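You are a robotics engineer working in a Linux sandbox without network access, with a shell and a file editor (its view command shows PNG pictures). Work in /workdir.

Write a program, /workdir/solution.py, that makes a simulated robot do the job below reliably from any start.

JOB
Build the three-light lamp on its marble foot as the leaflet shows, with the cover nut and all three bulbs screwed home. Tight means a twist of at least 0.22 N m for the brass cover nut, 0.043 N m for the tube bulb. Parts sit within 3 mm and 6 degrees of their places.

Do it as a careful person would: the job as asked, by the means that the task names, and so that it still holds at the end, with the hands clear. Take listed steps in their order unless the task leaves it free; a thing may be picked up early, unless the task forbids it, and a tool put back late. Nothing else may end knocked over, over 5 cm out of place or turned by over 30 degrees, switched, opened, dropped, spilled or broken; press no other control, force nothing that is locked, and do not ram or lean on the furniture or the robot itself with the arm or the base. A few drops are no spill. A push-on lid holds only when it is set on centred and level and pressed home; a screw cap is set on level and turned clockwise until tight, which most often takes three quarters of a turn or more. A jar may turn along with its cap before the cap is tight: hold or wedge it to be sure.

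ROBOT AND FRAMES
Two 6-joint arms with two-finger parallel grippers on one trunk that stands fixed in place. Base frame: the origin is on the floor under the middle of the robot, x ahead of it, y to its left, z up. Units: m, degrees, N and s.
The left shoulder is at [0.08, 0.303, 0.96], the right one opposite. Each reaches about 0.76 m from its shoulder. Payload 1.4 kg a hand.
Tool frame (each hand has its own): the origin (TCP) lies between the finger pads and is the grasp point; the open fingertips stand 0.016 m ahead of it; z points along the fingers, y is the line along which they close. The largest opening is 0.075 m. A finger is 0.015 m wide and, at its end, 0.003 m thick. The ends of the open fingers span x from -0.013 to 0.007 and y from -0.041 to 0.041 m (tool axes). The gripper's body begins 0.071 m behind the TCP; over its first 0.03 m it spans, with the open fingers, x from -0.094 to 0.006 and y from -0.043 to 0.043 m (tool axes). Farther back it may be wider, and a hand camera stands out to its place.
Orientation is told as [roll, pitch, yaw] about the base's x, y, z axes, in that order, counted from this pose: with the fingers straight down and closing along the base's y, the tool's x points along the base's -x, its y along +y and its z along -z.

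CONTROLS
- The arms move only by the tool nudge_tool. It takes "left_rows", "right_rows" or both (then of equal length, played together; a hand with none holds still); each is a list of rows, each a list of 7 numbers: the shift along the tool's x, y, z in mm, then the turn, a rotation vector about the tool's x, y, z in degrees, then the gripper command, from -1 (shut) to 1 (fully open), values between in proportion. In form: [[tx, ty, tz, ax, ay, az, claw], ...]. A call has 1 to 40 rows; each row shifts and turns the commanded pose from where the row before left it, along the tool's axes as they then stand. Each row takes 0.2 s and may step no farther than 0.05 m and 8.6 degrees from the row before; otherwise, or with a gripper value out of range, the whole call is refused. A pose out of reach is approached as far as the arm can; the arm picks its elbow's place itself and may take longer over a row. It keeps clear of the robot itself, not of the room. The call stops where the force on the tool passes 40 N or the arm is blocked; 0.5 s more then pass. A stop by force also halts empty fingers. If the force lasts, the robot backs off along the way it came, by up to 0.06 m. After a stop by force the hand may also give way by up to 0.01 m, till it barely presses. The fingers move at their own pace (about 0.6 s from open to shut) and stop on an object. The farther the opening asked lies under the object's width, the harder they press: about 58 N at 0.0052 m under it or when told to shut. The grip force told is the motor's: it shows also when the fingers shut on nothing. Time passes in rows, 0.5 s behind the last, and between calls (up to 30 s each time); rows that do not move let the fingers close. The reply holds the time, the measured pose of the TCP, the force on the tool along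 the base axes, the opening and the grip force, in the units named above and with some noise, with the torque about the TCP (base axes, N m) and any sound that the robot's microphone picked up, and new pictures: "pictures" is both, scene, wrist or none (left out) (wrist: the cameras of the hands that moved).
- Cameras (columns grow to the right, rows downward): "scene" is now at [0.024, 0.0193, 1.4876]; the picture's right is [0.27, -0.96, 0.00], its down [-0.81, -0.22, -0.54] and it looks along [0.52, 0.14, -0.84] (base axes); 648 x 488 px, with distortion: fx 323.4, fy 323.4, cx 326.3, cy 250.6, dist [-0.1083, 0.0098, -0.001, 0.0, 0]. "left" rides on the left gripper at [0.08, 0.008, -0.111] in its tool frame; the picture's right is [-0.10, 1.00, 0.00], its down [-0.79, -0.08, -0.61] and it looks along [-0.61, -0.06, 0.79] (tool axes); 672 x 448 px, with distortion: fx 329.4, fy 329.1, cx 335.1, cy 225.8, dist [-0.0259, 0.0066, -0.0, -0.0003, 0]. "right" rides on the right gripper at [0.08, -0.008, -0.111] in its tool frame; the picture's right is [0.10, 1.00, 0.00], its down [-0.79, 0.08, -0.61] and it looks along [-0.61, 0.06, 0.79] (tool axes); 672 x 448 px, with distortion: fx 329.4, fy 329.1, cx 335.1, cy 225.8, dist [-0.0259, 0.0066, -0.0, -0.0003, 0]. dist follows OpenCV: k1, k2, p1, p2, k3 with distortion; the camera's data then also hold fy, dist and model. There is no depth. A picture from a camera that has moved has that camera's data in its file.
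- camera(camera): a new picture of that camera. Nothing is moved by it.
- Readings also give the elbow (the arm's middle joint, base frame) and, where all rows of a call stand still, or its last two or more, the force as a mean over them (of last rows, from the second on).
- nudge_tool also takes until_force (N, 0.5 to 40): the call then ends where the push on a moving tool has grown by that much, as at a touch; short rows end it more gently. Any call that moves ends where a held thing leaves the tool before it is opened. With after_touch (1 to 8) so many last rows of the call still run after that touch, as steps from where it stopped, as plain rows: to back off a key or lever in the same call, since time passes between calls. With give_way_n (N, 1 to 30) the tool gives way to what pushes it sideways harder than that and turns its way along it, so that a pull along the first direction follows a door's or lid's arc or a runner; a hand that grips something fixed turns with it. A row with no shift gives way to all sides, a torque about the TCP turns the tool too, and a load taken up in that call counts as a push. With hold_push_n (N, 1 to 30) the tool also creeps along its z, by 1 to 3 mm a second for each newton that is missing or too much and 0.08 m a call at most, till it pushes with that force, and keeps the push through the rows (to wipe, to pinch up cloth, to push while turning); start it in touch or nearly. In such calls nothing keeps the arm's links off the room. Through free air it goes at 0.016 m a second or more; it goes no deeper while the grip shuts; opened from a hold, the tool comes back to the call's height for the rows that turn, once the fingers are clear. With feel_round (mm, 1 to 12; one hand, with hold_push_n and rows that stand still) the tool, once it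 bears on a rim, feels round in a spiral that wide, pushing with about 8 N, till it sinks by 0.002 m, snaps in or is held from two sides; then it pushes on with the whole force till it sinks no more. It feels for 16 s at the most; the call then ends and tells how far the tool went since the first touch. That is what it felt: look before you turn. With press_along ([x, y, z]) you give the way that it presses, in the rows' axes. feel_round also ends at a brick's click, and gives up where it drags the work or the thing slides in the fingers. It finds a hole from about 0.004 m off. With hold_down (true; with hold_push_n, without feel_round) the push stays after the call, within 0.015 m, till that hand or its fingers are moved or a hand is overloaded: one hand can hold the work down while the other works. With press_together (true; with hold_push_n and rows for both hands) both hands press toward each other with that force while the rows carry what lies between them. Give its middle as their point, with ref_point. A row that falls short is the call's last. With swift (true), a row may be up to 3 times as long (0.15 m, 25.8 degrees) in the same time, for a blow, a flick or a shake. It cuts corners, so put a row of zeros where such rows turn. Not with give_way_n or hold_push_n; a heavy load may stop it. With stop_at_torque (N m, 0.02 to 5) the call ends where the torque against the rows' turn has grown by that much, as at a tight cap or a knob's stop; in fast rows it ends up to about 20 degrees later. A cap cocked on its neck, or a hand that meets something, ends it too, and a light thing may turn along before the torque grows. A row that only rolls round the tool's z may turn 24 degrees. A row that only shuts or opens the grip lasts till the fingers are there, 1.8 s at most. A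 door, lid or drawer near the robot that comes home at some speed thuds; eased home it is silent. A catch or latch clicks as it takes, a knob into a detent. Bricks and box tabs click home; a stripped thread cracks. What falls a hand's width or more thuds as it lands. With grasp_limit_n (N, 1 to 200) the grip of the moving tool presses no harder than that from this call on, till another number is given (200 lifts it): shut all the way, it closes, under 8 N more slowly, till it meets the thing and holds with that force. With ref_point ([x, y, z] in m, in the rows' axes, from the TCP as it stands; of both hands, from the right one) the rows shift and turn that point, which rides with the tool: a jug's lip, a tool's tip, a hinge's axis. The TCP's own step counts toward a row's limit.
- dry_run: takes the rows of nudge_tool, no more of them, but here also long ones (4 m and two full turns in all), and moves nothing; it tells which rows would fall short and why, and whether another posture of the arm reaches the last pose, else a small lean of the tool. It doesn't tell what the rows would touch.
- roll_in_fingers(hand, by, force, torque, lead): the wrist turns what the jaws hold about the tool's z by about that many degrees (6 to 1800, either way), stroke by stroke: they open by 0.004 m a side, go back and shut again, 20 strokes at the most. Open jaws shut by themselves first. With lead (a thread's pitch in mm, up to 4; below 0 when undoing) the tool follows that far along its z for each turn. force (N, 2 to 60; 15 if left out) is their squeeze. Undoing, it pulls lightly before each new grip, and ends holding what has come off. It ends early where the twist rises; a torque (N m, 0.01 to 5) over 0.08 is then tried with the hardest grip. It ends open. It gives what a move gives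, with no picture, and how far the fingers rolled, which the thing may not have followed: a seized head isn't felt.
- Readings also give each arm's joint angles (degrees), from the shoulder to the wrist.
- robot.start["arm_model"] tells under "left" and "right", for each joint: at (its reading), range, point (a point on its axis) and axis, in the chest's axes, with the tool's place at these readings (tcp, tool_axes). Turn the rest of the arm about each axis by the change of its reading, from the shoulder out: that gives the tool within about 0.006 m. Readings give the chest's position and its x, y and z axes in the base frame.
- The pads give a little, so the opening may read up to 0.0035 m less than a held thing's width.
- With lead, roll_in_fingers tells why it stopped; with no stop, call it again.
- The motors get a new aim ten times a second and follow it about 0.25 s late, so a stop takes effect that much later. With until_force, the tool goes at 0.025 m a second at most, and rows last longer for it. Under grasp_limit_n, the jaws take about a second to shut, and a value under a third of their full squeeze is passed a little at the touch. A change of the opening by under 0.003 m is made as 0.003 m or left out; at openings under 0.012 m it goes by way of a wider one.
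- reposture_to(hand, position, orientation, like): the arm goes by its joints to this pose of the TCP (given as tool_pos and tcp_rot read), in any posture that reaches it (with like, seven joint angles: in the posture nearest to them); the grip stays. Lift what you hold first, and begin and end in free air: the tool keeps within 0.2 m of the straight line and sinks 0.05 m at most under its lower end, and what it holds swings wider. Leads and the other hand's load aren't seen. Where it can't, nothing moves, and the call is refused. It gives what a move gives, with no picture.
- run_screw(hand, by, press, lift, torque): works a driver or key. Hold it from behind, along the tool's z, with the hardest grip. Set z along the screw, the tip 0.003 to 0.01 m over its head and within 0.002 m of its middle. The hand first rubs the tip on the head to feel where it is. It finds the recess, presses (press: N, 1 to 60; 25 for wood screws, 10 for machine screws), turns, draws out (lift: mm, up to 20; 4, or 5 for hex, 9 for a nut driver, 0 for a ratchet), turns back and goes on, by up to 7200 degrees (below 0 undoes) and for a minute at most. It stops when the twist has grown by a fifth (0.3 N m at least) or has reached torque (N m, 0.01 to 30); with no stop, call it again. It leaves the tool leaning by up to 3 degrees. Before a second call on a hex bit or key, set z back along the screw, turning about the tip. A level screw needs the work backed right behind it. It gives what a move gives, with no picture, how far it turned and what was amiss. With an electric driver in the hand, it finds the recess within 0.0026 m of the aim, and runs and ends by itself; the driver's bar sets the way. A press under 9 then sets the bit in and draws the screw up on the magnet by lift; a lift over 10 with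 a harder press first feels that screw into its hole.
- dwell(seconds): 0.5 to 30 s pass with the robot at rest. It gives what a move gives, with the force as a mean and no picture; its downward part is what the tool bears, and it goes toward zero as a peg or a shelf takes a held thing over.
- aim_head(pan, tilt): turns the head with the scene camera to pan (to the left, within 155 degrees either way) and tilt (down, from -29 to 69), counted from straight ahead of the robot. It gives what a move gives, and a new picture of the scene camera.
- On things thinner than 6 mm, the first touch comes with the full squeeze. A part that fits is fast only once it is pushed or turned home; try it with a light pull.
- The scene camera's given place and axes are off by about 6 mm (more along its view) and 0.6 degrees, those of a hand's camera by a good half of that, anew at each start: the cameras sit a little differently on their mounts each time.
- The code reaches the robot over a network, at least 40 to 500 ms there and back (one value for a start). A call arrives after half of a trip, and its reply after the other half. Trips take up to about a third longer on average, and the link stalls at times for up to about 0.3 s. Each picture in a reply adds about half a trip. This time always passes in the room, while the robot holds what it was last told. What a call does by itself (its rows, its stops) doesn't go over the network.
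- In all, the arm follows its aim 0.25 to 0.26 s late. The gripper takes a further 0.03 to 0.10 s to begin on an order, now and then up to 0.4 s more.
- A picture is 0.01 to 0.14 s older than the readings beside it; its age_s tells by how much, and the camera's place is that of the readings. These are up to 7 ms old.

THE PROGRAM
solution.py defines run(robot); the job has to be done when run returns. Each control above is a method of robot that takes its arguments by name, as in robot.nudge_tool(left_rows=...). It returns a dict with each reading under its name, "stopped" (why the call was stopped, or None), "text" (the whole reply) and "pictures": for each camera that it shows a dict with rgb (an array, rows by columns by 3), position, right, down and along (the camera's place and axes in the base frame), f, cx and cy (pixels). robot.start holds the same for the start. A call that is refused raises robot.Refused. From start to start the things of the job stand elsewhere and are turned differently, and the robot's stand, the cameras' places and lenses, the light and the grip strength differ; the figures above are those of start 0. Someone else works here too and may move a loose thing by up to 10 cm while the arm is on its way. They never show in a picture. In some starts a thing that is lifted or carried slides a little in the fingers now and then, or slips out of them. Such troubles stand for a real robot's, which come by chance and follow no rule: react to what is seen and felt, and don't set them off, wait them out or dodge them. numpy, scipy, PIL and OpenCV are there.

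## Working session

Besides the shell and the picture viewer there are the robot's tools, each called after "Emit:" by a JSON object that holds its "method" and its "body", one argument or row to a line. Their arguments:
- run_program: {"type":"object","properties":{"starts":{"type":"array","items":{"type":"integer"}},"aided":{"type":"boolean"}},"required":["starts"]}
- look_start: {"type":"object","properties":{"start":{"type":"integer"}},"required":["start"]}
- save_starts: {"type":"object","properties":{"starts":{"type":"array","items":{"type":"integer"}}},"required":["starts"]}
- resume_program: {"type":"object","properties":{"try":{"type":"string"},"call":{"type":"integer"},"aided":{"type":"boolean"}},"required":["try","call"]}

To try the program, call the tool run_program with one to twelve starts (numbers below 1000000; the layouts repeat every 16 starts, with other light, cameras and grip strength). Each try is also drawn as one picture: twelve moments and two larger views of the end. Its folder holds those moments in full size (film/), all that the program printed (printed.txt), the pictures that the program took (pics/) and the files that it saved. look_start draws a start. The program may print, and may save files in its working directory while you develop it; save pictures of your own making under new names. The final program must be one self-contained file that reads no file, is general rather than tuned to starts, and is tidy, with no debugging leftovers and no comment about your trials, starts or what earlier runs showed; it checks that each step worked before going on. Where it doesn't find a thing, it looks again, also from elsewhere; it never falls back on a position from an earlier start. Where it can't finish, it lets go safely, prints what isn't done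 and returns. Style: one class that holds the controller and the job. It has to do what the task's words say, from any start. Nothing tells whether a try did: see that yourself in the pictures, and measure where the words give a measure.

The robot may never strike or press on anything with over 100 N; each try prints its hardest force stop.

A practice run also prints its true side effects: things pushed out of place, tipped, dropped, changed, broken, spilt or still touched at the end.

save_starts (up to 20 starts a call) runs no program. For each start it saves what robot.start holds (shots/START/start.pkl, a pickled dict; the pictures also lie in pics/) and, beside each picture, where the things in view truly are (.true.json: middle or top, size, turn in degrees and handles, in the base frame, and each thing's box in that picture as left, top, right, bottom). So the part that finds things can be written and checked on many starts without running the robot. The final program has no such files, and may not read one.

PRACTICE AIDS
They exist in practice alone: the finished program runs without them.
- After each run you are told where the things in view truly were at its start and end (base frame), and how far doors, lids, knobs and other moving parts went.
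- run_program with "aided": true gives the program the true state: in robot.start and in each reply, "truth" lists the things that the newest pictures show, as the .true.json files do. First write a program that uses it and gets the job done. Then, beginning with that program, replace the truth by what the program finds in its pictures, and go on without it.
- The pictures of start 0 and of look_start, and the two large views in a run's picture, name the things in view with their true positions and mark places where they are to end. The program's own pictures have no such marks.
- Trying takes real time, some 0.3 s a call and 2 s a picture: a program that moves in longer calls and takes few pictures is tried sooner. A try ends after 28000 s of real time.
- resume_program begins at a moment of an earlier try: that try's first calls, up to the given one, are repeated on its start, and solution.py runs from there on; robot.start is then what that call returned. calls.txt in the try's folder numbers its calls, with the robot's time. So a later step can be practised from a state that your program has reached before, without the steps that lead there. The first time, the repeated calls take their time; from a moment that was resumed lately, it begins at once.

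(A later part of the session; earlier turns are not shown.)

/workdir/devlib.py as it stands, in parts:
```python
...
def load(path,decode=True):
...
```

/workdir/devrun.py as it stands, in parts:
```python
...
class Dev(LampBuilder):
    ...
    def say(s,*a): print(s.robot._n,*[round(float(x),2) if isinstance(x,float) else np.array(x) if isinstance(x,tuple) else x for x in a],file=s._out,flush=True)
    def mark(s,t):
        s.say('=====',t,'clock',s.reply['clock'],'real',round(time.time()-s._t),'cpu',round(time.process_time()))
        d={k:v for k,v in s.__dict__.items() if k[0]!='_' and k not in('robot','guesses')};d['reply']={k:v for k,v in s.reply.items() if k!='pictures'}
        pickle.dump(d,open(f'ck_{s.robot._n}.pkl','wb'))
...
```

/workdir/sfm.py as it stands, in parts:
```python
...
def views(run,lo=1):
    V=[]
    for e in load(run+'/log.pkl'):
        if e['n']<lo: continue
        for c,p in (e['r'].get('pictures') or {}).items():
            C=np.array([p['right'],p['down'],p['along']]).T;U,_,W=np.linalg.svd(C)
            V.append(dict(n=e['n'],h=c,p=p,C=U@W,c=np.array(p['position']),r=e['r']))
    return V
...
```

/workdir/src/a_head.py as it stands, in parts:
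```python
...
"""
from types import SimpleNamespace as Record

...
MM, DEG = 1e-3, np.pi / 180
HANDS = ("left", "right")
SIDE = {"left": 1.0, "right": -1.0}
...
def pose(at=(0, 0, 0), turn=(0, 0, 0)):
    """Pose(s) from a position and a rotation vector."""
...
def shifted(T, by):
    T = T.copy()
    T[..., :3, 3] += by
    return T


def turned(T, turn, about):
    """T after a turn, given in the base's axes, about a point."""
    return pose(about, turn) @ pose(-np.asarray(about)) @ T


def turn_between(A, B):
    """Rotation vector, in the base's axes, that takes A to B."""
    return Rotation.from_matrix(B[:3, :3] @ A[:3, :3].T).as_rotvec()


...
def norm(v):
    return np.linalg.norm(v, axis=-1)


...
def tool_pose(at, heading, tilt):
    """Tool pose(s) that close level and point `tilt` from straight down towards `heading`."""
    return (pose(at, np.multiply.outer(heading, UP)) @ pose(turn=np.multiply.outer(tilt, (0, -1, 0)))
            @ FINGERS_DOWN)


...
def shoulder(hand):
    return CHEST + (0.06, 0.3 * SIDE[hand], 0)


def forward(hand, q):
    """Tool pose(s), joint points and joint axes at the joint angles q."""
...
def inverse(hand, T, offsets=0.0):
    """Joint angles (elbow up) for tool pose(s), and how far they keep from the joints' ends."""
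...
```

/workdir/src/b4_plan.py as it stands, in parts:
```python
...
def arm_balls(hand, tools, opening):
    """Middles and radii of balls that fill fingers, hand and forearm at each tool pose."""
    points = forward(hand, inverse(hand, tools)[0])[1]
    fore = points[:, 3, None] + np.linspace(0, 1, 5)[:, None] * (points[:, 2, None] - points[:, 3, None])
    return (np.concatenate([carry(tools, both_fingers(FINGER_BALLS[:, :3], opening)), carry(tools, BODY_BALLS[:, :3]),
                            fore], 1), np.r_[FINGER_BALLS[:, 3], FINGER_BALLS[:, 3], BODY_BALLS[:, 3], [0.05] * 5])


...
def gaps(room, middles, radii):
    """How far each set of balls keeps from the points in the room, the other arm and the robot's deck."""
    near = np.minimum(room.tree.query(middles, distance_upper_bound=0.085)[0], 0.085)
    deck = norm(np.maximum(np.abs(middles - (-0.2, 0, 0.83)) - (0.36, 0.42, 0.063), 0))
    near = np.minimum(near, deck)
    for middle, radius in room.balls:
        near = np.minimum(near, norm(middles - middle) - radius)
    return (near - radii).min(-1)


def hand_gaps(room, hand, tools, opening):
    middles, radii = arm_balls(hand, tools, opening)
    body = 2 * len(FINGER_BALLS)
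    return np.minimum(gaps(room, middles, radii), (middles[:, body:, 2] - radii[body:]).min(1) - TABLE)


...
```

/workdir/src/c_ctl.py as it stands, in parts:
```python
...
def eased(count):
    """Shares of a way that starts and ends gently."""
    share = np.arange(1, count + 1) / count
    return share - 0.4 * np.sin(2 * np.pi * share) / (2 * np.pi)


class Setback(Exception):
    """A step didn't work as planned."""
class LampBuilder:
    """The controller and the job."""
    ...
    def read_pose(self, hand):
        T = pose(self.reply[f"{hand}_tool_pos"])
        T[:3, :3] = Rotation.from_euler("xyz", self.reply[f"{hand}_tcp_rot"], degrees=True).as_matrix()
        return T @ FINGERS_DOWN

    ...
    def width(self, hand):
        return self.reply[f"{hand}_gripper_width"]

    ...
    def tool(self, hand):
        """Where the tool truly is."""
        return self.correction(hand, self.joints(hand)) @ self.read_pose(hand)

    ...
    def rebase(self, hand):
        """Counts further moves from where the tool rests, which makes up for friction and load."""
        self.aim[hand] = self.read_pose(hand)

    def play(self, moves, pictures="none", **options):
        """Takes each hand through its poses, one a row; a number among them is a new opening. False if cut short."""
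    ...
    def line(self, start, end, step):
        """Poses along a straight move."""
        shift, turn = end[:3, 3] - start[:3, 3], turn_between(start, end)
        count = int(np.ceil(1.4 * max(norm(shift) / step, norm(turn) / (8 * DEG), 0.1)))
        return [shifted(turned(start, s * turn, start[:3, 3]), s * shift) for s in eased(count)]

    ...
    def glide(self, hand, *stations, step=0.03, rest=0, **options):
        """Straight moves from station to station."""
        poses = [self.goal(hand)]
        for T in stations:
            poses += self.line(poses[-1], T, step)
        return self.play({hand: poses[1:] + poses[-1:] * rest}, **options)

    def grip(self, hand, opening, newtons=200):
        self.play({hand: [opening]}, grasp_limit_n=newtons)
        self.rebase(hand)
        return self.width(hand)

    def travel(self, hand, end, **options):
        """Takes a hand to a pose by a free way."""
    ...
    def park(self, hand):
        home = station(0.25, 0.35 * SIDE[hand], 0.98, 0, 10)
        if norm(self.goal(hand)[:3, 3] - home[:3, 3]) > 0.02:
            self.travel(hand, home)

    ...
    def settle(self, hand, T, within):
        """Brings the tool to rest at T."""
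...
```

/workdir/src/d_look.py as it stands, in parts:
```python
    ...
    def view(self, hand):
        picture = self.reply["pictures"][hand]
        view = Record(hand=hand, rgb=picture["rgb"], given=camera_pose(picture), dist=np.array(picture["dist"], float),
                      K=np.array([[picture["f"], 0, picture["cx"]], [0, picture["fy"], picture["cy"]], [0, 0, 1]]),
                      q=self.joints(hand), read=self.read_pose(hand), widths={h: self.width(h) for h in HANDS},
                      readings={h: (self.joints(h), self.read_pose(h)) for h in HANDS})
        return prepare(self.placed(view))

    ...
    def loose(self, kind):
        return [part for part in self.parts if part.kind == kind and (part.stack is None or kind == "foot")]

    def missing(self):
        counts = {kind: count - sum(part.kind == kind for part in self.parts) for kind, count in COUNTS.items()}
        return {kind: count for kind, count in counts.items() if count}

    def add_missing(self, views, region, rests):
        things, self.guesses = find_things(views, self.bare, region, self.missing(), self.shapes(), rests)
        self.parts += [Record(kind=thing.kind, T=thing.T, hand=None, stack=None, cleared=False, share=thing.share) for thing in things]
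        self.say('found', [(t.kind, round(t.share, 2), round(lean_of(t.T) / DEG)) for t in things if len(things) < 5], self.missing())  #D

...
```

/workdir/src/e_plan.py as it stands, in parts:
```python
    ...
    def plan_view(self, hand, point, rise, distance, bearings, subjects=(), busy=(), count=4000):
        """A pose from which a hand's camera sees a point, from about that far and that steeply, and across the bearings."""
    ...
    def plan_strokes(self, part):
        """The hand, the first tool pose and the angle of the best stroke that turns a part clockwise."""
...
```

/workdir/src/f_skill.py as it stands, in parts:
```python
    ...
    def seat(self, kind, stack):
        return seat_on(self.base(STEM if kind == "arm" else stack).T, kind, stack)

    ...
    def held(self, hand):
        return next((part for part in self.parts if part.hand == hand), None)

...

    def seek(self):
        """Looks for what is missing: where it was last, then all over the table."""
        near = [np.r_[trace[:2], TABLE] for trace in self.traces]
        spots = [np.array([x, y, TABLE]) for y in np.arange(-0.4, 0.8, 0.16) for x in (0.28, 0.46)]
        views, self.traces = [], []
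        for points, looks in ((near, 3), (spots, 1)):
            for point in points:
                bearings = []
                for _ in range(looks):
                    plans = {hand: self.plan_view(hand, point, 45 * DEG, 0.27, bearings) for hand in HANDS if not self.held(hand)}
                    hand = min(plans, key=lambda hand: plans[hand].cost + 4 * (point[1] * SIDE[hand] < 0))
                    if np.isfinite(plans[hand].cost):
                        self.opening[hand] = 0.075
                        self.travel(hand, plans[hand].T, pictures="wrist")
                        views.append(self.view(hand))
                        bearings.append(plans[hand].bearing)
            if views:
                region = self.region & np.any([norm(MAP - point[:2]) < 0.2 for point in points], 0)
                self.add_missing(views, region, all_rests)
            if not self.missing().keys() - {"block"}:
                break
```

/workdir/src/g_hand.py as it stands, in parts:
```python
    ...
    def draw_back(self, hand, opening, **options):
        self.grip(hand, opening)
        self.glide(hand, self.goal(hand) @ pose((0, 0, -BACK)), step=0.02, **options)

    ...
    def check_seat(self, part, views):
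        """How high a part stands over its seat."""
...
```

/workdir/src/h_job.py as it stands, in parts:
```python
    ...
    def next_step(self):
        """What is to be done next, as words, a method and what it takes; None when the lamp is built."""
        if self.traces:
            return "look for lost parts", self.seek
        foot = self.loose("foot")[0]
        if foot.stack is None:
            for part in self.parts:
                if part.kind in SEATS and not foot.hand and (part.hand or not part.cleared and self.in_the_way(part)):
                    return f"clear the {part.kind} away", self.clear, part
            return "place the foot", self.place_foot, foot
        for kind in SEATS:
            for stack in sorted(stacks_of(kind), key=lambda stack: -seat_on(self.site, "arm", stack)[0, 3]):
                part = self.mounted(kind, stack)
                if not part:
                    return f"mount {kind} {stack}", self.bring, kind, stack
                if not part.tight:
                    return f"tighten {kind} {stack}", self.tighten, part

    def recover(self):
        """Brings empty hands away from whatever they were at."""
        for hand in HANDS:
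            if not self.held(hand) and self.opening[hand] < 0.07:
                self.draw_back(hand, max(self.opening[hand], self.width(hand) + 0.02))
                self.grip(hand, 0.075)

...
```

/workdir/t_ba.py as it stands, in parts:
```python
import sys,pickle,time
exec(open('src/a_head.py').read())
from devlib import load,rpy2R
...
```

View /workdir/runs/020_start1/film.png

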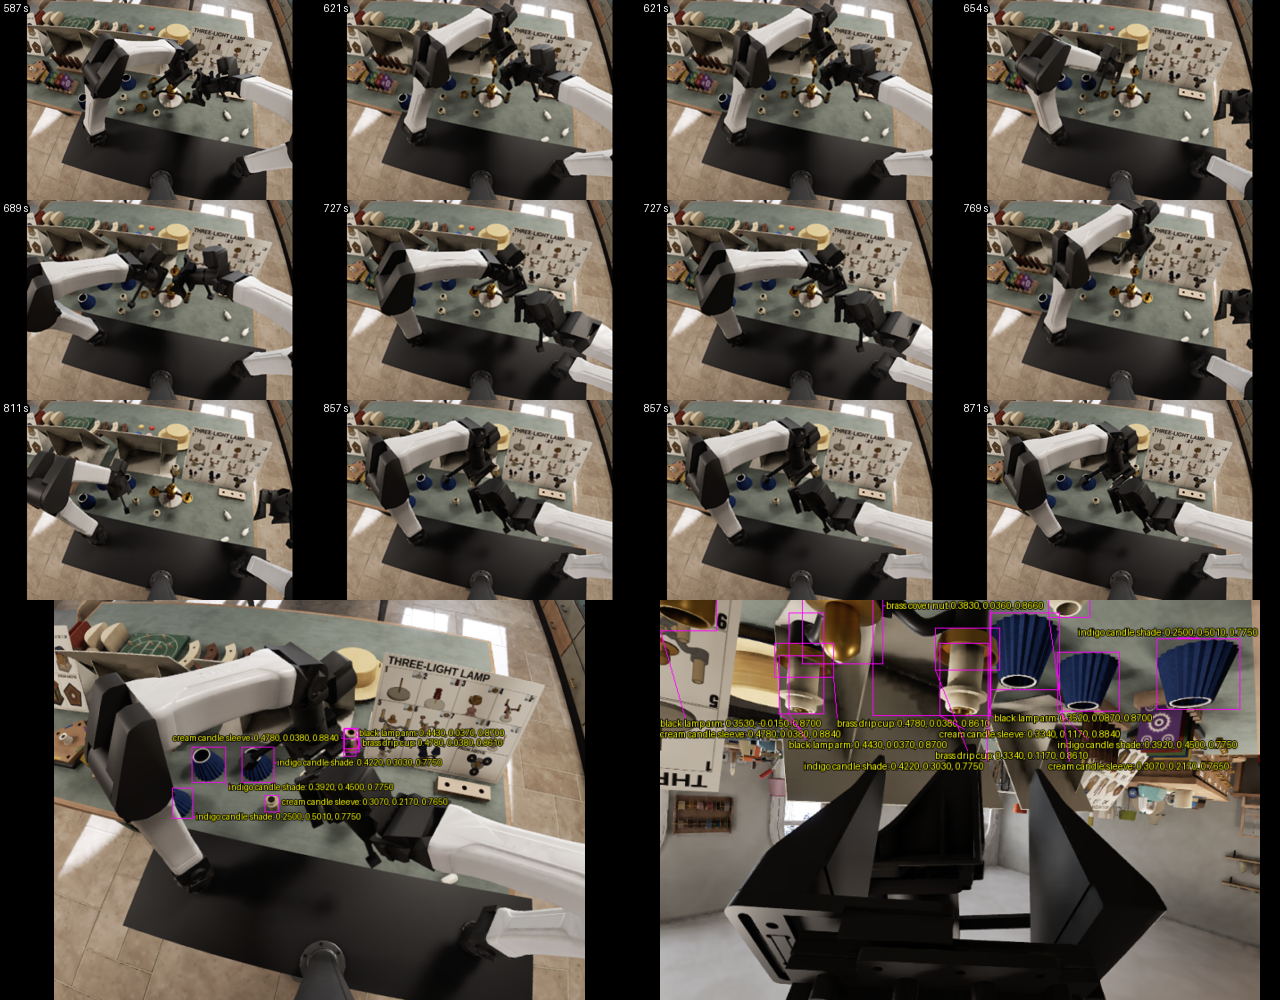

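```bash
cd /workdir && cat > solution.py <<'E'
import sys
sys.path.insert(0,'/workdir')
from devrun import *
def run(robot):
    b=LampBuilder(robot);dice=np.random.default_rng(1);out=[]
    room=Record(tree=cKDTree([[9,9,9]]),balls=[])
    t=time.time()
    while len(out)<420 and time.time()-t<400:
        hand=HANDS[len(out)%2]
        T=tool_pose(dice.uniform((.15,-.45,.75),(.32,.45,1.0)),dice.uniform(-150,150)*DEG,dice.uniform(-20,70)*DEG)
        q,r=inverse(hand,T)
        if r<5*DEG: continue
        g=hand_gaps(room,hand,T[None],.075)[0]
        m,rad=arm_balls(hand,T[None],.075)
        d=(norm((m[0]-shoulder(hand))[:,:2])-rad)[m[0][:,2]<1.1].min()
        if g<-.012 or min(g,d-.04)>.035: continue
        start=b.read_pose(hand);mid=shifted(T,.1*UP*(g<.035))
        rows=[];A=start
        for B in forward(hand,np.linspace(inverse(hand,start)[0],inverse(hand,mid)[0],5)[1:])[0].tolist()+[T]:
            B=np.array(B);s=inv(A)@B;rows.append([*map(float,s[:3,3]/MM),*map(float,turn_between(np.eye(4),s)/DEG),1]);A=B
        try: rep=robot.dry_run(**{hand+'_rows':rows})['text']
        except robot.Refused as e: rep='REFUSED '+str(e)
        out.append((hand,T,g,d,rep))
    pickle.dump(out,open('dry.pkl','wb'))
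E
```

```text
(no output)
```

Emit:
{"method": "run_program", "body": {
  "starts": [1]
}}

```text
start 1: the program ran to its end; ended at 105 s after 420 calls; force stops 0; side effects: none; picture: runs/021_start1/film.png
truly, at the start (base frame, m): marble lamp foot middle [0.383, 0.036, 0.799], turned -89.0 degrees; turned red column middle [0.468, -0.108, 0.769], turned -114.0 degrees; brass arm hub middle [0.38, -0.143, 0.751], turned 23.0 degrees; black lamp arm middle [0.27, -0.296, 0.78], turned -90.0 degrees; brass drip cup middle [0.281, 0.19, 0.745], turned -69.0 degrees; cream candle sleeve middle [0.262, 0.09, 0.765], turned -103.0 degrees; indigo candle shade middle [0.25, 0.501, 0.775], turned 17.0 degrees; black lamp arm middle [0.269, -0.203, 0.78], turned 179.0 degrees; brass drip cup middle [0.367, 0.188, 0.745], turned 44.0 degrees; cream candle sleeve middle [0.236, 0.276, 0.765], turned -125.0 degrees; indigo candle shade middle [0.392, 0.45, 0.775], turned -98.0 degrees; black lamp arm middle [0.396, -0.342, 0.78], turned -84.0 degrees; brass drip cup middle [0.47, 0.154, 0.745], turned -84.0 degrees; cream candle sleeve middle [0.315, 0.292, 0.765], turned -63.0 degrees; indigo candle shade middle [0.422, 0.303, 0.775], turned -86.0 degrees; brass cover nut middle [0.249, -0.001, 0.761], turned -11.0 degrees
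truly, at the end (base frame, m): marble lamp foot middle [0.383, 0.036, 0.799], turned -89.0 degrees; turned red column middle [0.468, -0.108, 0.769], turned -114.0 degrees; brass arm hub middle [0.38, -0.143, 0.751], turned 23.0 degrees; black lamp arm middle [0.27, -0.296, 0.78], turned -90.0 degrees; brass drip cup middle [0.281, 0.19, 0.745], turned -69.0 degrees; cream candle sleeve middle [0.262, 0.09, 0.765], turned -103.0 degrees; indigo candle shade middle [0.25, 0.501, 0.775], turned 17.0 degrees; black lamp arm middle [0.269, -0.203, 0.78], turned 179.0 degrees; brass drip cup middle [0.367, 0.188, 0.745], turned 44.0 degrees; cream candle sleeve middle [0.236, 0.276, 0.765], turned -125.0 degrees; indigo candle shade middle [0.392, 0.45, 0.775], turned -98.0 degrees; black lamp arm middle [0.396, -0.342, 0.78], turned -84.0 degrees; brass drip cup middle [0.47, 0.154, 0.745], turned -84.0 degrees; cream candle sleeve middle [0.315, 0.292, 0.765], turned -63.0 degrees; indigo candle shade middle [0.422, 0.303, 0.775], turned -86.0 degrees; brass cover nut middle [0.249, -0.001, 0.761], turned -11.0 degrees
```

```bash
cd /workdir && python - <<'E'
import pickle,re,numpy as np,collections
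o=pickle.load(open('runs/021_start1/dry.pkl','rb'))
c=collections.Counter(re.sub(r'[-\d.]+','#',x[4])[:260] for x in o)
for k,v in c.most_common(14): print(v,repr(k))
import cv2
im=np.full((700,900,3),255,np.uint8)
for h,T,g,d,rep in o:
    bad='body' in rep
    cv2.circle(im,(int(100+min(g,.1)*7000),int(650-min(d,.2)*3000)),3,(0,0,255) if bad else (0,160,0) if 'short' not in rep else (255,0,0),-1)
for g in range(-10,100,10): cv2.putText(im,str(g),(100+7*g,690),0,.4,0);cv2.line(im,(100+7*g,0),(100+7*g,680),(220,220,220))
for d in range(0,200,20): cv2.putText(im,str(d),(0,650-3*d),0,.4,0);cv2.line(im,(20,650-3*d),(900,650-3*d),(220,220,220))
cv2.imwrite('tmp/a.png',im)
E
```

```text
265 'every row is in reach'
24 'left hand would fall short: row #, #, #, # (row #: the arm would meet the other arm; short by # m and # degrees; no clear posture reaches the last pose from here; it does with the tool turned by [#, #, #] degrees about the base axes)'
20 'left hand would fall short: row #, #, #, # (row #: the arm would meet the other arm; short by # m and # degrees; no clear posture reaches the last pose from here)'
16 'left hand would fall short: row #, #, # (row #: the arm would meet the other arm; short by # m and # degrees; no clear posture reaches the last pose from here; it does with the tool turned by [#, #, #] degrees about the base axes)'
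11 "right hand would fall short: row # (row #: the arm would meet the robot's body; short by # m and # degrees; no clear posture reaches the last pose from here; it does with the tool turned by [#, #, #] degrees about the base axes)"
11 'left hand would fall short: row #, #, #, # (row #: the arm would meet the other arm; short by # m and # degrees; another posture of the arm reaches the last pose)'
9 "left hand would fall short: row # (row #: the arm would meet the robot's body; short by # m and # degrees; no clear posture reaches the last pose from here; it does with the tool turned by [#, #, #] degrees about the base axes)"
8 'right hand would fall short: row #, #, # (row #: the arm would meet the other arm; short by # m and # degrees; no clear posture reaches the last pose from here; it does with the tool turned by [#, #, #] degrees about the base axes)'
7 'left hand would fall short: row #, # (row #: the arm would meet the other arm; short by # m and # degrees; no clear posture reaches the last pose from here; it does with the tool turned by [#, #, #] degrees about the base axes)'
4 'right hand would fall short: row #, # (row #: the arm would meet the other arm; short by # m and # degrees; no clear posture reaches the last pose from here; it does with the tool turned by [#, #, #] degrees about the base axes)'
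4 'right hand would fall short: row # (row #: joint # at its end (# is at the shoulder); short by # m and # degrees; another posture of the arm reaches the last pose)'
4 'left hand would fall short: row # (row #: the arm would meet the other arm; short by # m and # degrees; no clear posture reaches the last pose from here; it does with the tool turned by [#, #, #] degrees about the base axes)'
3 "right hand would fall short: row # (row #: the arm would meet the robot's body; short by # m and # degrees; no clear posture reaches the last pose from here)"
3 'left hand would fall short: row #, # (row #: joint # at its end (# is at the shoulder); short by # m and # degrees; another posture of the arm reaches the last pose)'
```

View /workdir/tmp/a.png

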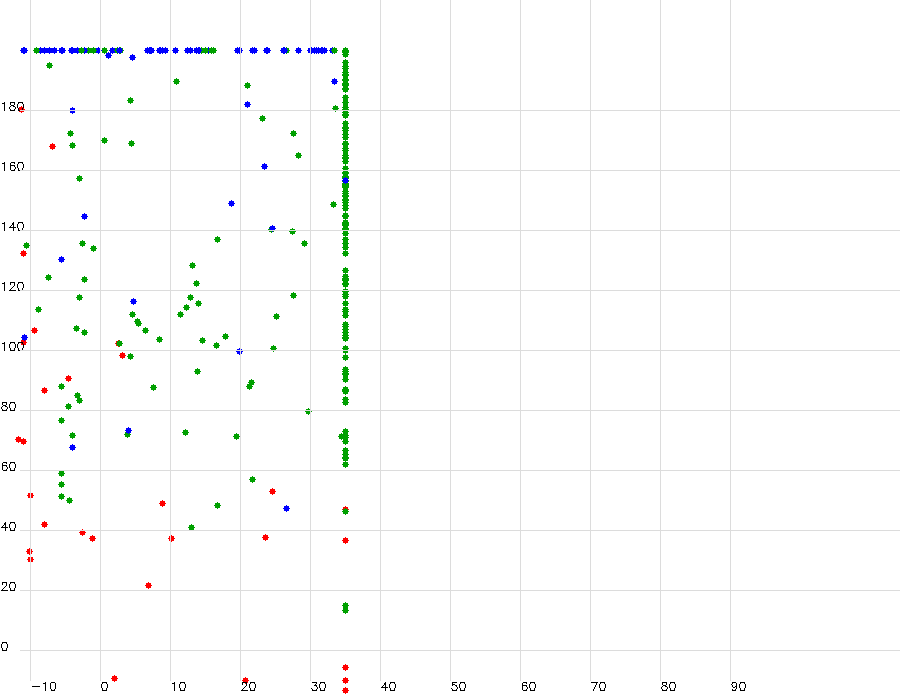

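```bash
cd /workdir && python - <<'E'
import re
def sub(f,a,b,c=1):
    s=open(f).read();assert a in s,(f,a);open(f,'w').write(s.replace(a,b,c))
sub('src/b4_plan.py','''    """How far each set of balls keeps from the points in the room, the other arm and the robot's deck."""
    near = np.minimum(room.tree.query(middles, distance_upper_bound=0.085)[0], 0.085)
    deck = norm(np.maximum(np.abs(middles - (-0.2, 0, 0.83)) - (0.36, 0.42, 0.063), 0))
    near = np.minimum(near, deck)
''','''    """How far each set of balls keeps from the points in the room, the other arm and the robot's deck and shoulders."""
    near = np.minimum(room.tree.query(middles, distance_upper_bound=0.085)[0], 0.085)
    deck = norm(np.maximum(np.abs(middles - (-0.2, 0, 0.83)) - (0.36, 0.42, 0.063), 0)) - 4 * MM
    shoulders = norm(np.maximum(np.abs(np.abs(middles) - (0.06, 0.3, 0.94)) - (0, 0, 0.05), 0)) - 0.056
    near = np.minimum(near, np.minimum(deck, shoulders))
''')
sub('src/f_skill.py',open('src/f_skill.py').read().split('    def seek(self):')[1],'''
        """Looks for what is missing: where it was last, then all over the table."""
        near = [np.r_[trace[:2], TABLE] for trace in self.traces]
        spots = [np.array([x, y, TABLE]) for y in np.arange(-0.4, 0.8, 0.16) for x in (0.28, 0.46)]
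        views, self.traces = [], []
        for points, looks in ((near, 3), (spots, 1)):
            for point in points:
                bearings = []
                for _ in range(looks):
                    plans = {hand: self.plan_view(hand, point, 45 * DEG, 0.27, bearings) for hand in HANDS if not self.held(hand)}
                    hand = min(plans, key=lambda hand: plans[hand].cost + 4 * (point[1] * SIDE[hand] < 0))
                    if np.isfinite(plans[hand].cost):
                        self.opening[hand] = 0.075
                        bearings.append(plans[hand].bearing)
                        with suppress(Setback):
                            self.travel(hand, plans[hand].T, pictures="wrist")
                            views.append(self.view(hand))
            if views:
                region = self.region & np.any([norm(MAP - point[:2]) < 0.2 for point in points], 0)
                self.add_missing(views, region, all_rests)
            if not self.missing().keys() - {"block"}:
                return
        raise Setback(f"can't find {', '.join(self.missing())}")
''')
sub('src/a_head.py','from types import','from contextlib import suppress\nfrom types import')
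sub('src/h_job.py','''                if not part:
                    return f"mount''','''                if not part and not self.loose(kind):
                    return f"look for a {kind}", self.seek
                if not part:
                    return f"mount''')
E
cat > solution.py <<'E'
import sys
sys.path.insert(0,'/workdir')
from devrun import *
def run(robot):
    b=Dev(robot,('020_start1',343))
    try:
        b.traces=[np.array([.24,.28,.75])]
        n=0
        while (step:=b.next_step()) and n<2:
            b.mark(step[0])
            if step[0].startswith('tighten'): break
            try: step[1](*step[2:])
            except Setback as e: b.say('SETBACK',e);n+=1;b.recover()
    except Exception:
        b.say(traceback.format_exc())
E
```

```text
(no output)
```

Emit:
{"method": "resume_program", "body": {
  "try": "020_start1",
  "call": 343
}}

```text
start 1: the program ran to its end; ended at 1018 s after 56 calls; force stops 0; side effects: none; picture: runs/022_start1/film.png
truly, at the start (base frame, m): marble lamp foot middle [0.383, 0.036, 0.799], turned -89.0 degrees; turned red column middle [0.468, -0.108, 0.769], turned -114.0 degrees; brass arm hub middle [0.38, -0.143, 0.751], turned 23.0 degrees; black lamp arm middle [0.27, -0.296, 0.78], turned -90.0 degrees; brass drip cup middle [0.281, 0.19, 0.745], turned -69.0 degrees; cream candle sleeve middle [0.262, 0.09, 0.765], turned -103.0 degrees; indigo candle shade middle [0.25, 0.501, 0.775], turned 17.0 degrees; black lamp arm middle [0.269, -0.203, 0.78], turned 179.0 degrees; brass drip cup middle [0.367, 0.188, 0.745], turned 44.0 degrees; cream candle sleeve middle [0.236, 0.276, 0.765], turned -125.0 degrees; indigo candle shade middle [0.392, 0.45, 0.775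], turned -98.0 degrees; black lamp arm middle [0.396, -0.342, 0.78], turned -84.0 degrees; brass drip cup middle [0.47, 0.154, 0.745], turned -84.0 degrees; cream candle sleeve middle [0.315, 0.292, 0.765], turned -63.0 degrees; indigo candle shade middle [0.422, 0.303, 0.775], turned -86.0 degrees; brass cover nut middle [0.249, -0.001, 0.761], turned -11.0 degrees
truly, at the end (base frame, m): marble lamp foot middle [0.383, 0.036, 0.799], turned -89.0 degrees; turned red column middle [0.382, 0.036, 0.793], turned -113.0 degrees; brass arm hub middle [0.383, 0.036, 0.833], turned -29.0 degrees; black lamp arm middle [0.353, -0.015, 0.87], turned -120.0 degrees; brass drip cup middle [0.478, 0.038, 0.861], turned -38.0 degrees; cream candle sleeve middle [0.334, 0.117, 0.884], turned -25.0 degrees; indigo candle shade middle [0.25, 0.501, 0.775], turned 17.0 degrees; black lamp arm middle [0.352, 0.087, 0.87], turned 121.0 degrees; brass drip cup middle [0.336, -0.046, 0.861], turned 55.0 degrees; cream candle sleeve middle [0.478, 0.038, 0.884], turned -66.0 degrees; indigo candle shade middle [0.392, 0.45, 0.775], turned -98.0 degrees; black lamp arm middle [0.443, 0.037, 0.87], turned 1.0 degrees; brass drip cup middle [0.334, 0.117, 0.861], turned -93.0 degrees; cream candle sleeve middle [0.336, -0.046, 0.884], turned -115.0 degrees; indigo candle shade middle [0.422, 0.303, 0.775], turned -86.0 degrees; brass cover nut middle [0.383, 0.036, 0.866], turned 65.0 degrees
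```

```bash
cd /workdir && grep -v "  fit" runs/022_start1/dev.txt | cut -c1-400
```

```text
343 ===== look for lost parts clock 870.5 real 0 cpu 0
343 view left 0.23 [-74.4  46.7  27.2]
343 view right 3.66 [54.9 37.8 39.7]
344 view left 1.69 [32.1 64.3 30.5]
344 view right 4.03 [49.9 45.1 37.2]
345 view left 5.85 [-51.4  53.2  27.9]
345 view right 7.42 [109.8  36.6  32.8]
346 found [('sleeve', 0.61, 0)] {}
346 ===== mount sleeve 2 clock 885.0 real 15 cpu 3
346 leg sleeve direct left 0.01
348 rests sleeve [-0.5 -0.9  0.8]
349 settle left [-0.8  0.4 -3.9] [0.  0.1 0.2]
350 settle left [-0.3  0.1 -0.8] [-0.   0.3 -0.2]
351 rests sleeve [ 0.8  1.5 -0.6]
353 gripped sleeve left 22.0 [-0.9 -0.1 -0.5] -1.6 14.2
354 hold moved sleeve [0.3 0.1 0. ] [-0.1 -0.  -0.1]
354 ===== mount sleeve 2 clock 909.0 real 35 cpu 4
355 view right 0.86 [73.8 19.4 25.2]
357 settle left [ 0.7 -0.3  2.8] [-0.1  0.1  0.2]
359 sight left [0.4 0.4 0.3] [ 0.3 -0.   0.3] [0.9 0.3 0.9]
359 sight right [0.2 1.  0.1] [ 0.   0.3 -0.2] [0.5 1.5 0.5]
359 hold moved sleeve [-0.3  0.5 -0.3] [-0.3  0.1 -0. ]
359 miss [-0.4  0.1 64.1]
360 settle left [-0.4 -0.6  3.2] [ 0.1 -0.1 -0.1]
361 settle left [0.6 0.4 0.4] [-0.2  0.1  0. ]
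362 settle left [ 0.1 -0.3 -0.5] [0.2 0.  0.2]
363 entered [-1.  -0.  -8.1] [0.2, -1.3, 0.1]
364 lowered [-0.6  0.6 -0.9] [-0.9, -0.9, 0.8]
367 seated [-0.3 -0.1  0.2]
367 seated [0.9 0.4 0.4]
367 ===== mount bulb 0 clock 938.0 real 79 cpu 6
367 leg bulb air right 4.77
369 rests bulb [-1.7 -1.   1.7]
370 settle right [ 0.4 -2.7 -0.1] [-0.2 -0.6 -0.4]
371 settle right [0.7 0.6 0.3] [-0.   0.   0.1]
372 rests bulb [-0.3  0.9 -0.3]
374 gripped bulb right -75.0 [-0.8  0.  -1.1] -1.1 16.9
375 hold moved bulb [-0.1  0.4  0.7] [-0.1  0.3 -0.3]
376 hold moved bulb [ 1.   0.3 -0.4] [-0.1 -0.4  0.1]
377 hold moved bulb [ 1.  -0.9  3.2] [ 0.5  0.3 -0.2]
378 settle left [ 0.4 -1.5 -3.9] [ 0.   0.  -0.1]
379 settle left [ 0.1  0.6 -0.2] [ 0.1 -0.   0.1]
380 hold moved bulb [-0.   0.3  0.5] [-0.3  0.2  0.2]
382 gripped bulb left 30.0 [-0.3 -0.  -1.2] -1.2 15.2
385 hold moved bulb [-0.8  0.2  0.8] [ 0.2 -0.1  0.1]
386 ===== mount bulb 0 clock 991.9 real 134 cpu 8
386 leg bulb direct left 0.16
386 ===== mount bulb 0 clock 991.9 real 134 cpu 8
387 view right 0.91 [31.5 19.1 25. ]
389 settle left [-1.6  1.5 -1.3] [ 0.  -0.   0.1]
390 settle left [0.6 0.1 0.5] [ 0.  -0.2 -0. ]
392 sight left [ 0.2 -0.2  0.2] [-0.8  0.5 -0. ] [0.4 1.  0.9]
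392 sight right [ 0.9 -0.8 -1.1] [-0.8  0.8 -1.6] [1.4 0.9 0.5]
392 hold moved bulb [-0.7 -0.   1.2] [ 0.8 -0.4 -0.1]
392 miss [ 1.5  0.1 25.1]
393 settle left [ 1.3 -0.   2.1] [ 0.1 -0.3  0.1]
394 settle left [ 0.2 -0.3 -0.8] [-0.1 -0.  -0.1]
395 entered [-0.7 -0.7 -8.2] [1.9, -0.7, 2.2]
396 lowered [ 0.2 -1.3  5.3] [2.0, 0.6, 4.9]
399 seated [-0.8  0.6  6.5]
399 seated [-1.6 -0.6  6.5]
399 ===== tighten bulb 0 clock 1017.6 real 175 cpu 9
```

View /workdir/runs/022_start1/film.png

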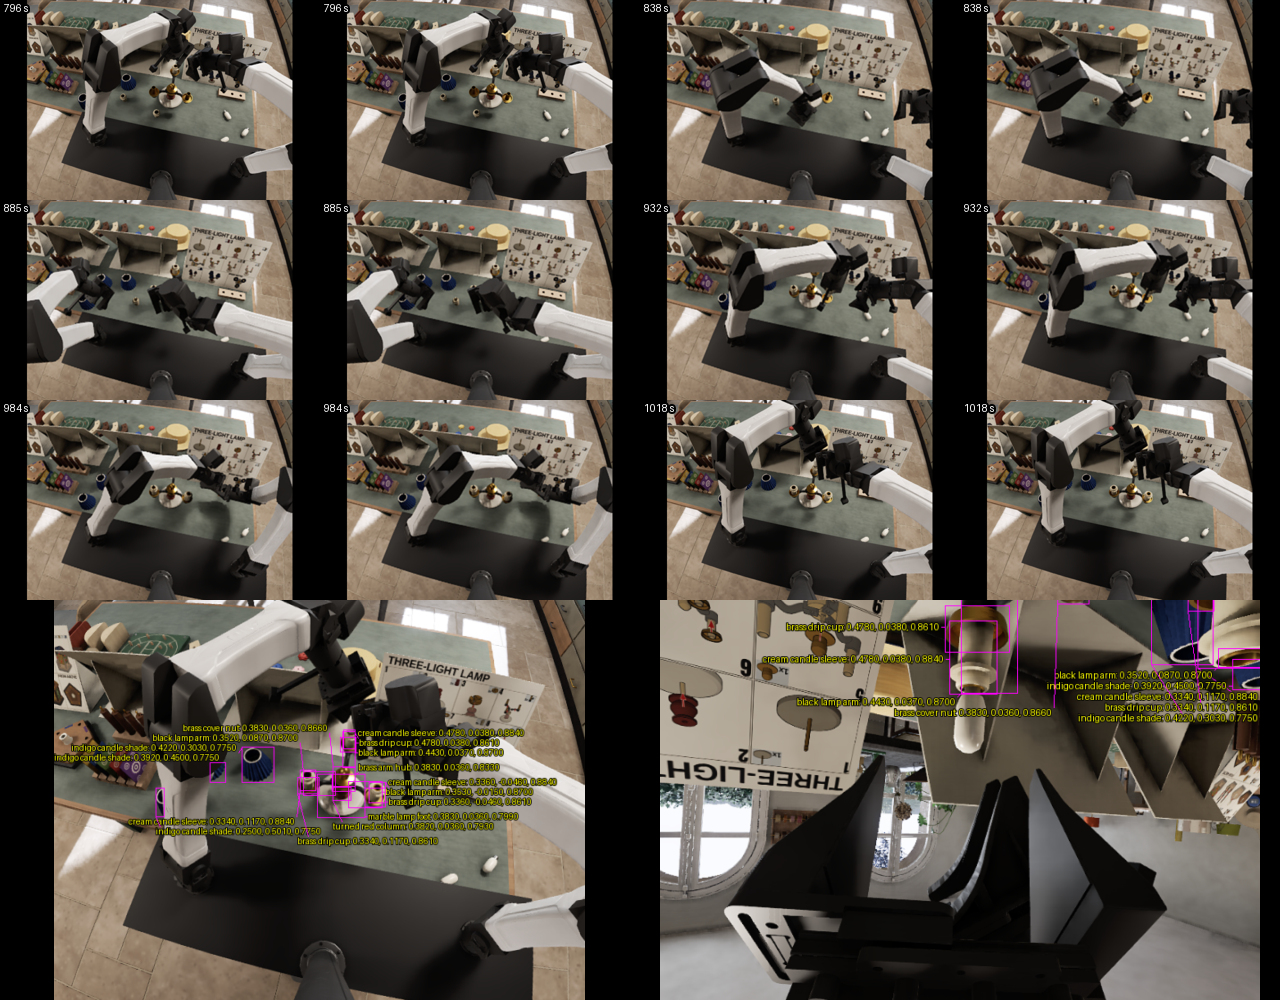

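```bash
cd /workdir && cat > solution.py <<'E'
import sys
sys.path.insert(0,'/workdir')
from devrun import *
def run(robot):
    self=b=Dev(robot,('022_start1',399))
    try:
        part=b.next_step()[2]
        thread, (hand, first, sweep) = THREADS[part.kind], self.plan_strokes(part)
        axis, opening = self.seat(part.kind, part.stack), (GRIPS[part.kind][0][1] + 12) * MM
        def at(angle, press=0.0):
            return shifted(turned(first, -angle * axis[:3, 2], axis[:3, 3]), -press * MM * axis[:3, 2])
        self.park(OTHER[hand])
        self.opening[hand] = opening
        self.travel(hand, first @ pose((0, 0, -BACK)))
        self.glide(hand, first @ pose((0, 0, -0.025)), step=0.015)
        self.settle(hand, first @ pose((0, 0, -0.025)), 1.5 * MM)
        self.glide(hand, first, step=0.008)
        angles, total = np.linspace(0, sweep, int(sweep / (8 * DEG)) + 2), 0
        for k,sq in enumerate([5]*8+[3,8,12,20,35]):
            b.mark(f'stroke {k} squeeze {sq}')
            self.grip(hand, 0, sq)
            for seg in np.array_split(angles[1:],4):
                free=self.play({hand:[at(a,3) for a in seg]})
                angle = -turn_between(first, self.tool(hand)) @ axis[:3, 2]
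                self.say("  seg", angle / DEG, (seg[-1]-angle)/DEG,self.width(hand) / MM,self.reply[f'{hand}_grasp_force'], (self.tool(hand) - at(angle))[:3, 3] / MM, self.reply[f"{hand}_force"], np.array(self.reply[f"{hand}_moment"])* 100)
            self.rebase(hand)
            self.play({hand: [opening] + [at(share * angle) for share in 1 - eased(int(angle / (14 * DEG)) + 2)] + [first]},swift=True,pictures='wrist')
            self.check_seat(part,[self.view(hand)])
        self.draw_back(hand, opening + 8 * MM, pictures="wrist")
        b.mark('end')
    except Exception:
        b.say(traceback.format_exc())
E
```

```text
(no output)
```

Emit:
{"method": "resume_program", "body": {
  "try": "022_start1",
  "call": 399
}}

```text
start 1: the program ran to its end; ended at 1188 s after 86 calls; force stops 0; side effects: none; picture: runs/023_start1/film.png
truly, at the start (base frame, m): marble lamp foot middle [0.383, 0.036, 0.799], turned -89.0 degrees; turned red column middle [0.468, -0.108, 0.769], turned -114.0 degrees; brass arm hub middle [0.38, -0.143, 0.751], turned 23.0 degrees; black lamp arm middle [0.27, -0.296, 0.78], turned -90.0 degrees; brass drip cup middle [0.281, 0.19, 0.745], turned -69.0 degrees; cream candle sleeve middle [0.262, 0.09, 0.765], turned -103.0 degrees; indigo candle shade middle [0.25, 0.501, 0.775], turned 17.0 degrees; black lamp arm middle [0.269, -0.203, 0.78], turned 179.0 degrees; brass drip cup middle [0.367, 0.188, 0.745], turned 44.0 degrees; cream candle sleeve middle [0.236, 0.276, 0.765], turned -125.0 degrees; indigo candle shade middle [0.392, 0.45, 0.775], turned -98.0 degrees; black lamp arm middle [0.396, -0.342, 0.78], turned -84.0 degrees; brass drip cup middle [0.47, 0.154, 0.745], turned -84.0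 degrees; cream candle sleeve middle [0.315, 0.292, 0.765], turned -63.0 degrees; indigo candle shade middle [0.422, 0.303, 0.775], turned -86.0 degrees; brass cover nut middle [0.249, -0.001, 0.761], turned -11.0 degrees
truly, at the end (base frame, m): marble lamp foot middle [0.38, 0.045, 0.799], turned -94.0 degrees; turned red column middle [0.38, 0.045, 0.793], turned -118.0 degrees; brass arm hub middle [0.38, 0.045, 0.833], turned -34.0 degrees; black lamp arm middle [0.346, -0.004, 0.87], turned -125.0 degrees; brass drip cup middle [0.475, 0.041, 0.861], turned -41.0 degrees; cream candle sleeve middle [0.338, 0.129, 0.884], turned -30.0 degrees; indigo candle shade middle [0.25, 0.501, 0.775], turned 17.0 degrees; black lamp arm middle [0.354, 0.098, 0.87], turned 117.0 degrees; brass drip cup middle [0.326, -0.033, 0.861], turned 50.0 degrees; cream candle sleeve middle [0.475, 0.041, 0.884], turned -71.0 degrees; black lamp arm middle [0.44, 0.042, 0.87], turned -2.0 degrees; brass drip cup middle [0.338, 0.129, 0.861], turned -98.0 degrees; cream candle sleeve middle [0.326, -0.033, 0.884], turned -120.0 degrees; indigo candle shade middle [0.422, 0.303, 0.775], turned -86.0 degrees; brass cover nut middle [0.38, 0.045, 0.866], turned 60.0 degrees; tube bulb middle [0.263, -0.395, 0.752], turned -125.0 degrees
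```

```bash
cd /workdir && grep -v "  fit" runs/023_start1/dev.txt | cut -c1-200
```

```text
399 strokes left 9.63 37.0 11
403 settle left [-0.1 -0.3 -4.9] [ 0.3  0.3 -0.5]
404 settle left [ 1.   0.6 -0.8] [0.1 0.1 0. ]
405 ===== stroke 0 squeeze 5 clock 1035.3 real 11 cpu 1
407   seg 31.24 0.18 23.0 7.7 [ 0.2  0.7 -0. ] [-1.7, 1.1, 0.4] [ 3. -1.  5.]
408   seg 62.99 -0.14 23.0 7.9 [0.1 0.6 0.1] [1.1, -0.6, 1.3] [ 5. -3.  1.]
409   seg 86.15 0.27 23.0 7.8 [ 0.2  0.8 -0.3] [-1.9, 0.5, 0.4] [ 3. -2.  4.]
410   seg 109.47 0.53 23.0 7.4 [0.4 0.8 0. ] [2.3, -0.6, 1.3] [7. 3. 3.]
411 seated [-0.2 -0.5  5.1]
411 ===== stroke 1 squeeze 5 clock 1046.8 real 45 cpu 1
413   seg 31.38 0.05 23.2 8.0 [ 0.6 -1.7 -3.5] [-1.2, 0.3, 0.6] [ 2. -4.  0.]
414   seg 62.85 0.0 23.2 7.0 [ 0.9 -0.7 -3.6] [0.4, -0.9, -0.8] [ 3. -2.  6.]
415   seg 86.5 -0.07 23.2 7.4 [ 0.6 -0.8 -3.9] [-1.1, 0.5, -0.7] [0. 2. 3.]
416   seg 110.02 -0.02 23.2 8.0 [ 0.2 -1.1 -3.6] [1.5, -0.8, 0.4] [0. 1. 0.]
417 seated [-0.1 -0.3  4.1]
417 ===== stroke 2 squeeze 5 clock 1058.4 real 76 cpu 1
419   seg 31.12 0.31 23.2 7.3 [0.2 0.9 1.7] [0.9, -1.0, 3.2] [8. 2. 3.]
420   seg 62.54 0.32 23.2 7.2 [0.2 0.6 1. ] [-3.4, 1.7, 0.5] [ -6. -11.   3.]
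421   seg 85.86 0.57 23.2 6.2 [-0.9 -1.   0.7] [0.1, 0.3, 3.0] [ 1. 10.  0.]
422   seg 109.61 0.39 23.2 7.1 [0.2 0.2 0.8] [-3.3, 1.8, -0.1] [-1.  2.  8.]
423 seated [-0.4  0.   3.4]
423 ===== stroke 3 squeeze 5 clock 1069.5 real 108 cpu 1
425   seg 31.14 0.28 23.0 7.7 [ 2.1  0.1 -5.1] [2.0, -1.0, 0.3] [3. 3. 6.]
426   seg 62.87 -0.01 23.0 7.2 [ 1.  -1.3 -5.7] [-0.8, 0.3, -0.4] [ 3. -3.  3.]
427   seg 86.22 0.21 23.0 7.6 [ 0.9 -0.8 -5.9] [-1.5, 0.4, -0.8] [1. 1. 1.]
428   seg 110.11 -0.11 22.8 7.4 [ 0.3 -0.4 -5.7] [2.4, -1.1, -0.1] [8. 1. 5.]
429 seated [-0.2  0.1  2.4]
429 ===== stroke 4 squeeze 5 clock 1081.2 real 144 cpu 1
431   seg 31.18 0.25 23.2 7.7 [0.8 1.7 2.6] [2.6, -1.5, 2.4] [-1.  3.  5.]
432   seg 62.44 0.42 23.2 7.8 [-0.1  0.2  1.9] [-1.6, 1.2, 0.3] [-7.  5.  2.]
433   seg 85.99 0.44 23.4 7.6 [-1.2 -1.1  1.9] [-1.5, 1.8, -0.6] [-4.  3.  7.]
434   seg 109.62 0.38 23.2 7.7 [0.2 0.6 1.5] [-5.3, 2.1, -0.2] [ -2. -11.   2.]
435 seated [-0.1  0.4  1.5]
435 ===== stroke 5 squeeze 5 clock 1093.0 real 179 cpu 1
437   seg 31.26 0.16 23.1 9.0 [ 0.   0.9 -4.6] [3.0, -2.2, 0.4] [5. 7. 0.]
438   seg 62.51 0.35 23.1 9.4 [-0.6 -0.  -5.3] [-0.1, 0.8, 0.0] [ 1. -1.  3.]
439   seg 86.04 0.39 23.1 9.4 [ 0.   0.9 -5.8] [-1.8, -0.1, 0.3] [ 4. -9.  7.]
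440   seg 109.94 0.06 23.1 9.0 [-0.9 -0.3 -5.9] [-4.3, 0.9, -0.3] [-2. -6.  1.]
441 seated [-0.   0.2  0.8]
441 ===== stroke 6 squeeze 5 clock 1104.3 real 211 cpu 2
443   seg 30.58 0.85 22.8 9.4 [1.5 0.7 2.9] [-1.3, 1.1, 1.4] [-2. -1.  4.]
444   seg 61.79 1.07 22.8 8.2 [ 1.1 -0.7  2.9] [0.6, -0.2, 2.1] [3. 3. 9.]
445   seg 85.94 0.49 23.2 5.1 [ 0.3 -4.6  2.6] [-0.3, -0.1, 1.3] [-1.  4.  5.]
446   seg 109.32 0.68 23.2 6.3 [ 0.  -2.4  2.1] [-1.7, -0.4, 0.2] [ 0.  2. 10.]
447 seated [-0.3  0.4  0.5]
447 ===== stroke 7 squeeze 5 clock 1115.9 real 255 cpu 2
449   seg 31.44 -0.02 23.1 5.2 [ 2.4 -3.7 -4.1] [2.5, -2.6, 0.1] [ 2. -6.  6.]
450   seg 62.91 -0.05 23.1 4.2 [-1.3 -2.4 -4.6] [0.2, -1.5, 0.0] [ 8. -1.  9.]
451   seg 85.83 0.6 23.4 6.8 [-2.8  1.5 -4.1] [0.8, -2.1, -0.5] [ 4.  0. 11.]
452   seg 109.45 0.55 23.7 7.3 [-1.1  4.4 -4.3] [-1.6, 0.9, 0.4] [ 1. -1. 14.]
453 seated [-0.1  0.4  0.5]
453 ===== stroke 8 squeeze 3 clock 1126.9 real 295 cpu 2
455   seg 31.12 0.31 23.2 3.4 [ 3.6 -3.3  0.8] [0.6, -0.5, 0.6] [5. 4. 2.]
456   seg 62.95 -0.09 23.1 2.0 [ 1.4 -3.9 -0.1] [-0.7, -1.1, 0.8] [ 6. -4.  5.]
457   seg 86.18 0.25 23.4 4.0 [-0.4 -1.7 -0.3] [-2.2, 0.0, -0.7] [-1.  3.  3.]
458   seg 109.91 0.09 23.5 4.6 [-0.5 -0.3  0.1] [3.0, -1.2, 2.1] [1. 3. 7.]
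459 seated [-0.3  0.4  0.5]
459 ===== stroke 9 squeeze 8 clock 1138.8 real 344 cpu 2
461   seg 30.88 0.55 23.0 5.9 [ 0.9 -1.4 -3.1] [3.0, -2.1, 1.2] [-2.  2. 11.]
462   seg 62.59 0.27 23.0 6.2 [-1.7 -0.2 -3.8] [0.2, -0.9, 0.3] [-1. -2. 12.]
463   seg 85.62 0.81 23.2 7.5 [-3.2  3.7 -3.6] [-0.9, 0.9, -0.2] [3. 0. 9.]
464   seg 109.25 0.75 23.5 9.2 [-0.8  5.3 -3.6] [1.0, 0.0, 0.0] [ 1.  0. 15.]
465 seated [-0.3  0.4  0.6]
465 ===== stroke 10 squeeze 12 clock 1150.4 real 383 cpu 2
467   seg 30.78 0.65 23.0 8.9 [ 2.7 -4.2  0.5] [2.5, -3.1, 1.7] [10.  3. 11.]
468   seg 62.52 0.33 23.0 8.9 [ 0.4 -4.  -0.1] [-0.9, -0.2, 1.1] [ 1. -3.  9.]
469   seg 85.88 0.55 23.1 10.0 [-1.5 -1.  -0.3] [-1.8, 1.3, 0.4] [ 4. -3. 10.]
470   seg 109.25 0.75 23.4 11.6 [-0.4  1.3  0.3] [1.7, -1.6, 0.4] [ 2.  0. 21.]
471 seated [-0.3  0.4  0.6]
471 ===== stroke 11 squeeze 20 clock 1161.5 real 424 cpu 2
473   seg 30.63 0.8 22.5 17.2 [ 3.  -4.1 -2.7] [3.7, -4.4, 0.8] [ 5.  4. 17.]
474   seg 62.49 0.36 22.7 17.8 [-1.3 -2.5 -3.7] [-0.8, -1.0, -0.3] [ 6. -1. 18.]
475   seg 85.85 0.58 23.0 19.5 [-2.4  0.3 -3.6] [-1.1, -0.8, 0.0] [ 9. -1. 15.]
476   seg 108.71 1.29 23.1 20.6 [-0.8  4.5 -3. ] [2.0, -2.5, -0.6] [ 8. -1. 34.]
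477 seated [-0.1  0.6  0.3]
477 ===== stroke 12 squeeze 35 clock 1172.7 real 462 cpu 2
479   seg 31.31 0.12 22.7 37.5 [-12.6 -19.7   0.4] [-0.9, -5.6, 3.6] [14. 40. 64.]
480   seg 62.62 0.24 22.7 33.2 [-11.6 -21.9   1. ] [-0.3, -5.8, 1.7] [-5. 17. 58.]
481   seg 87.05 -0.62 20.7 35.1 [ -1.4 -14.5   2.9] [-0.2, -3.4, -0.3] [ 1.  2. 31.]
482   !! ['stopped in row 3 (left hand): the held thing left the tool; the commanded pose is now the measured one']
482   seg 111.88 -1.88 0.0 46.5 [ -0.3 -18.1  10.5] [0.0, 0.0, 0.1] [-5.  1.  0.]
483 seated [0.2 0.3 0.4]
485 ===== end clock 1188.2 real 515 cpu 3
```

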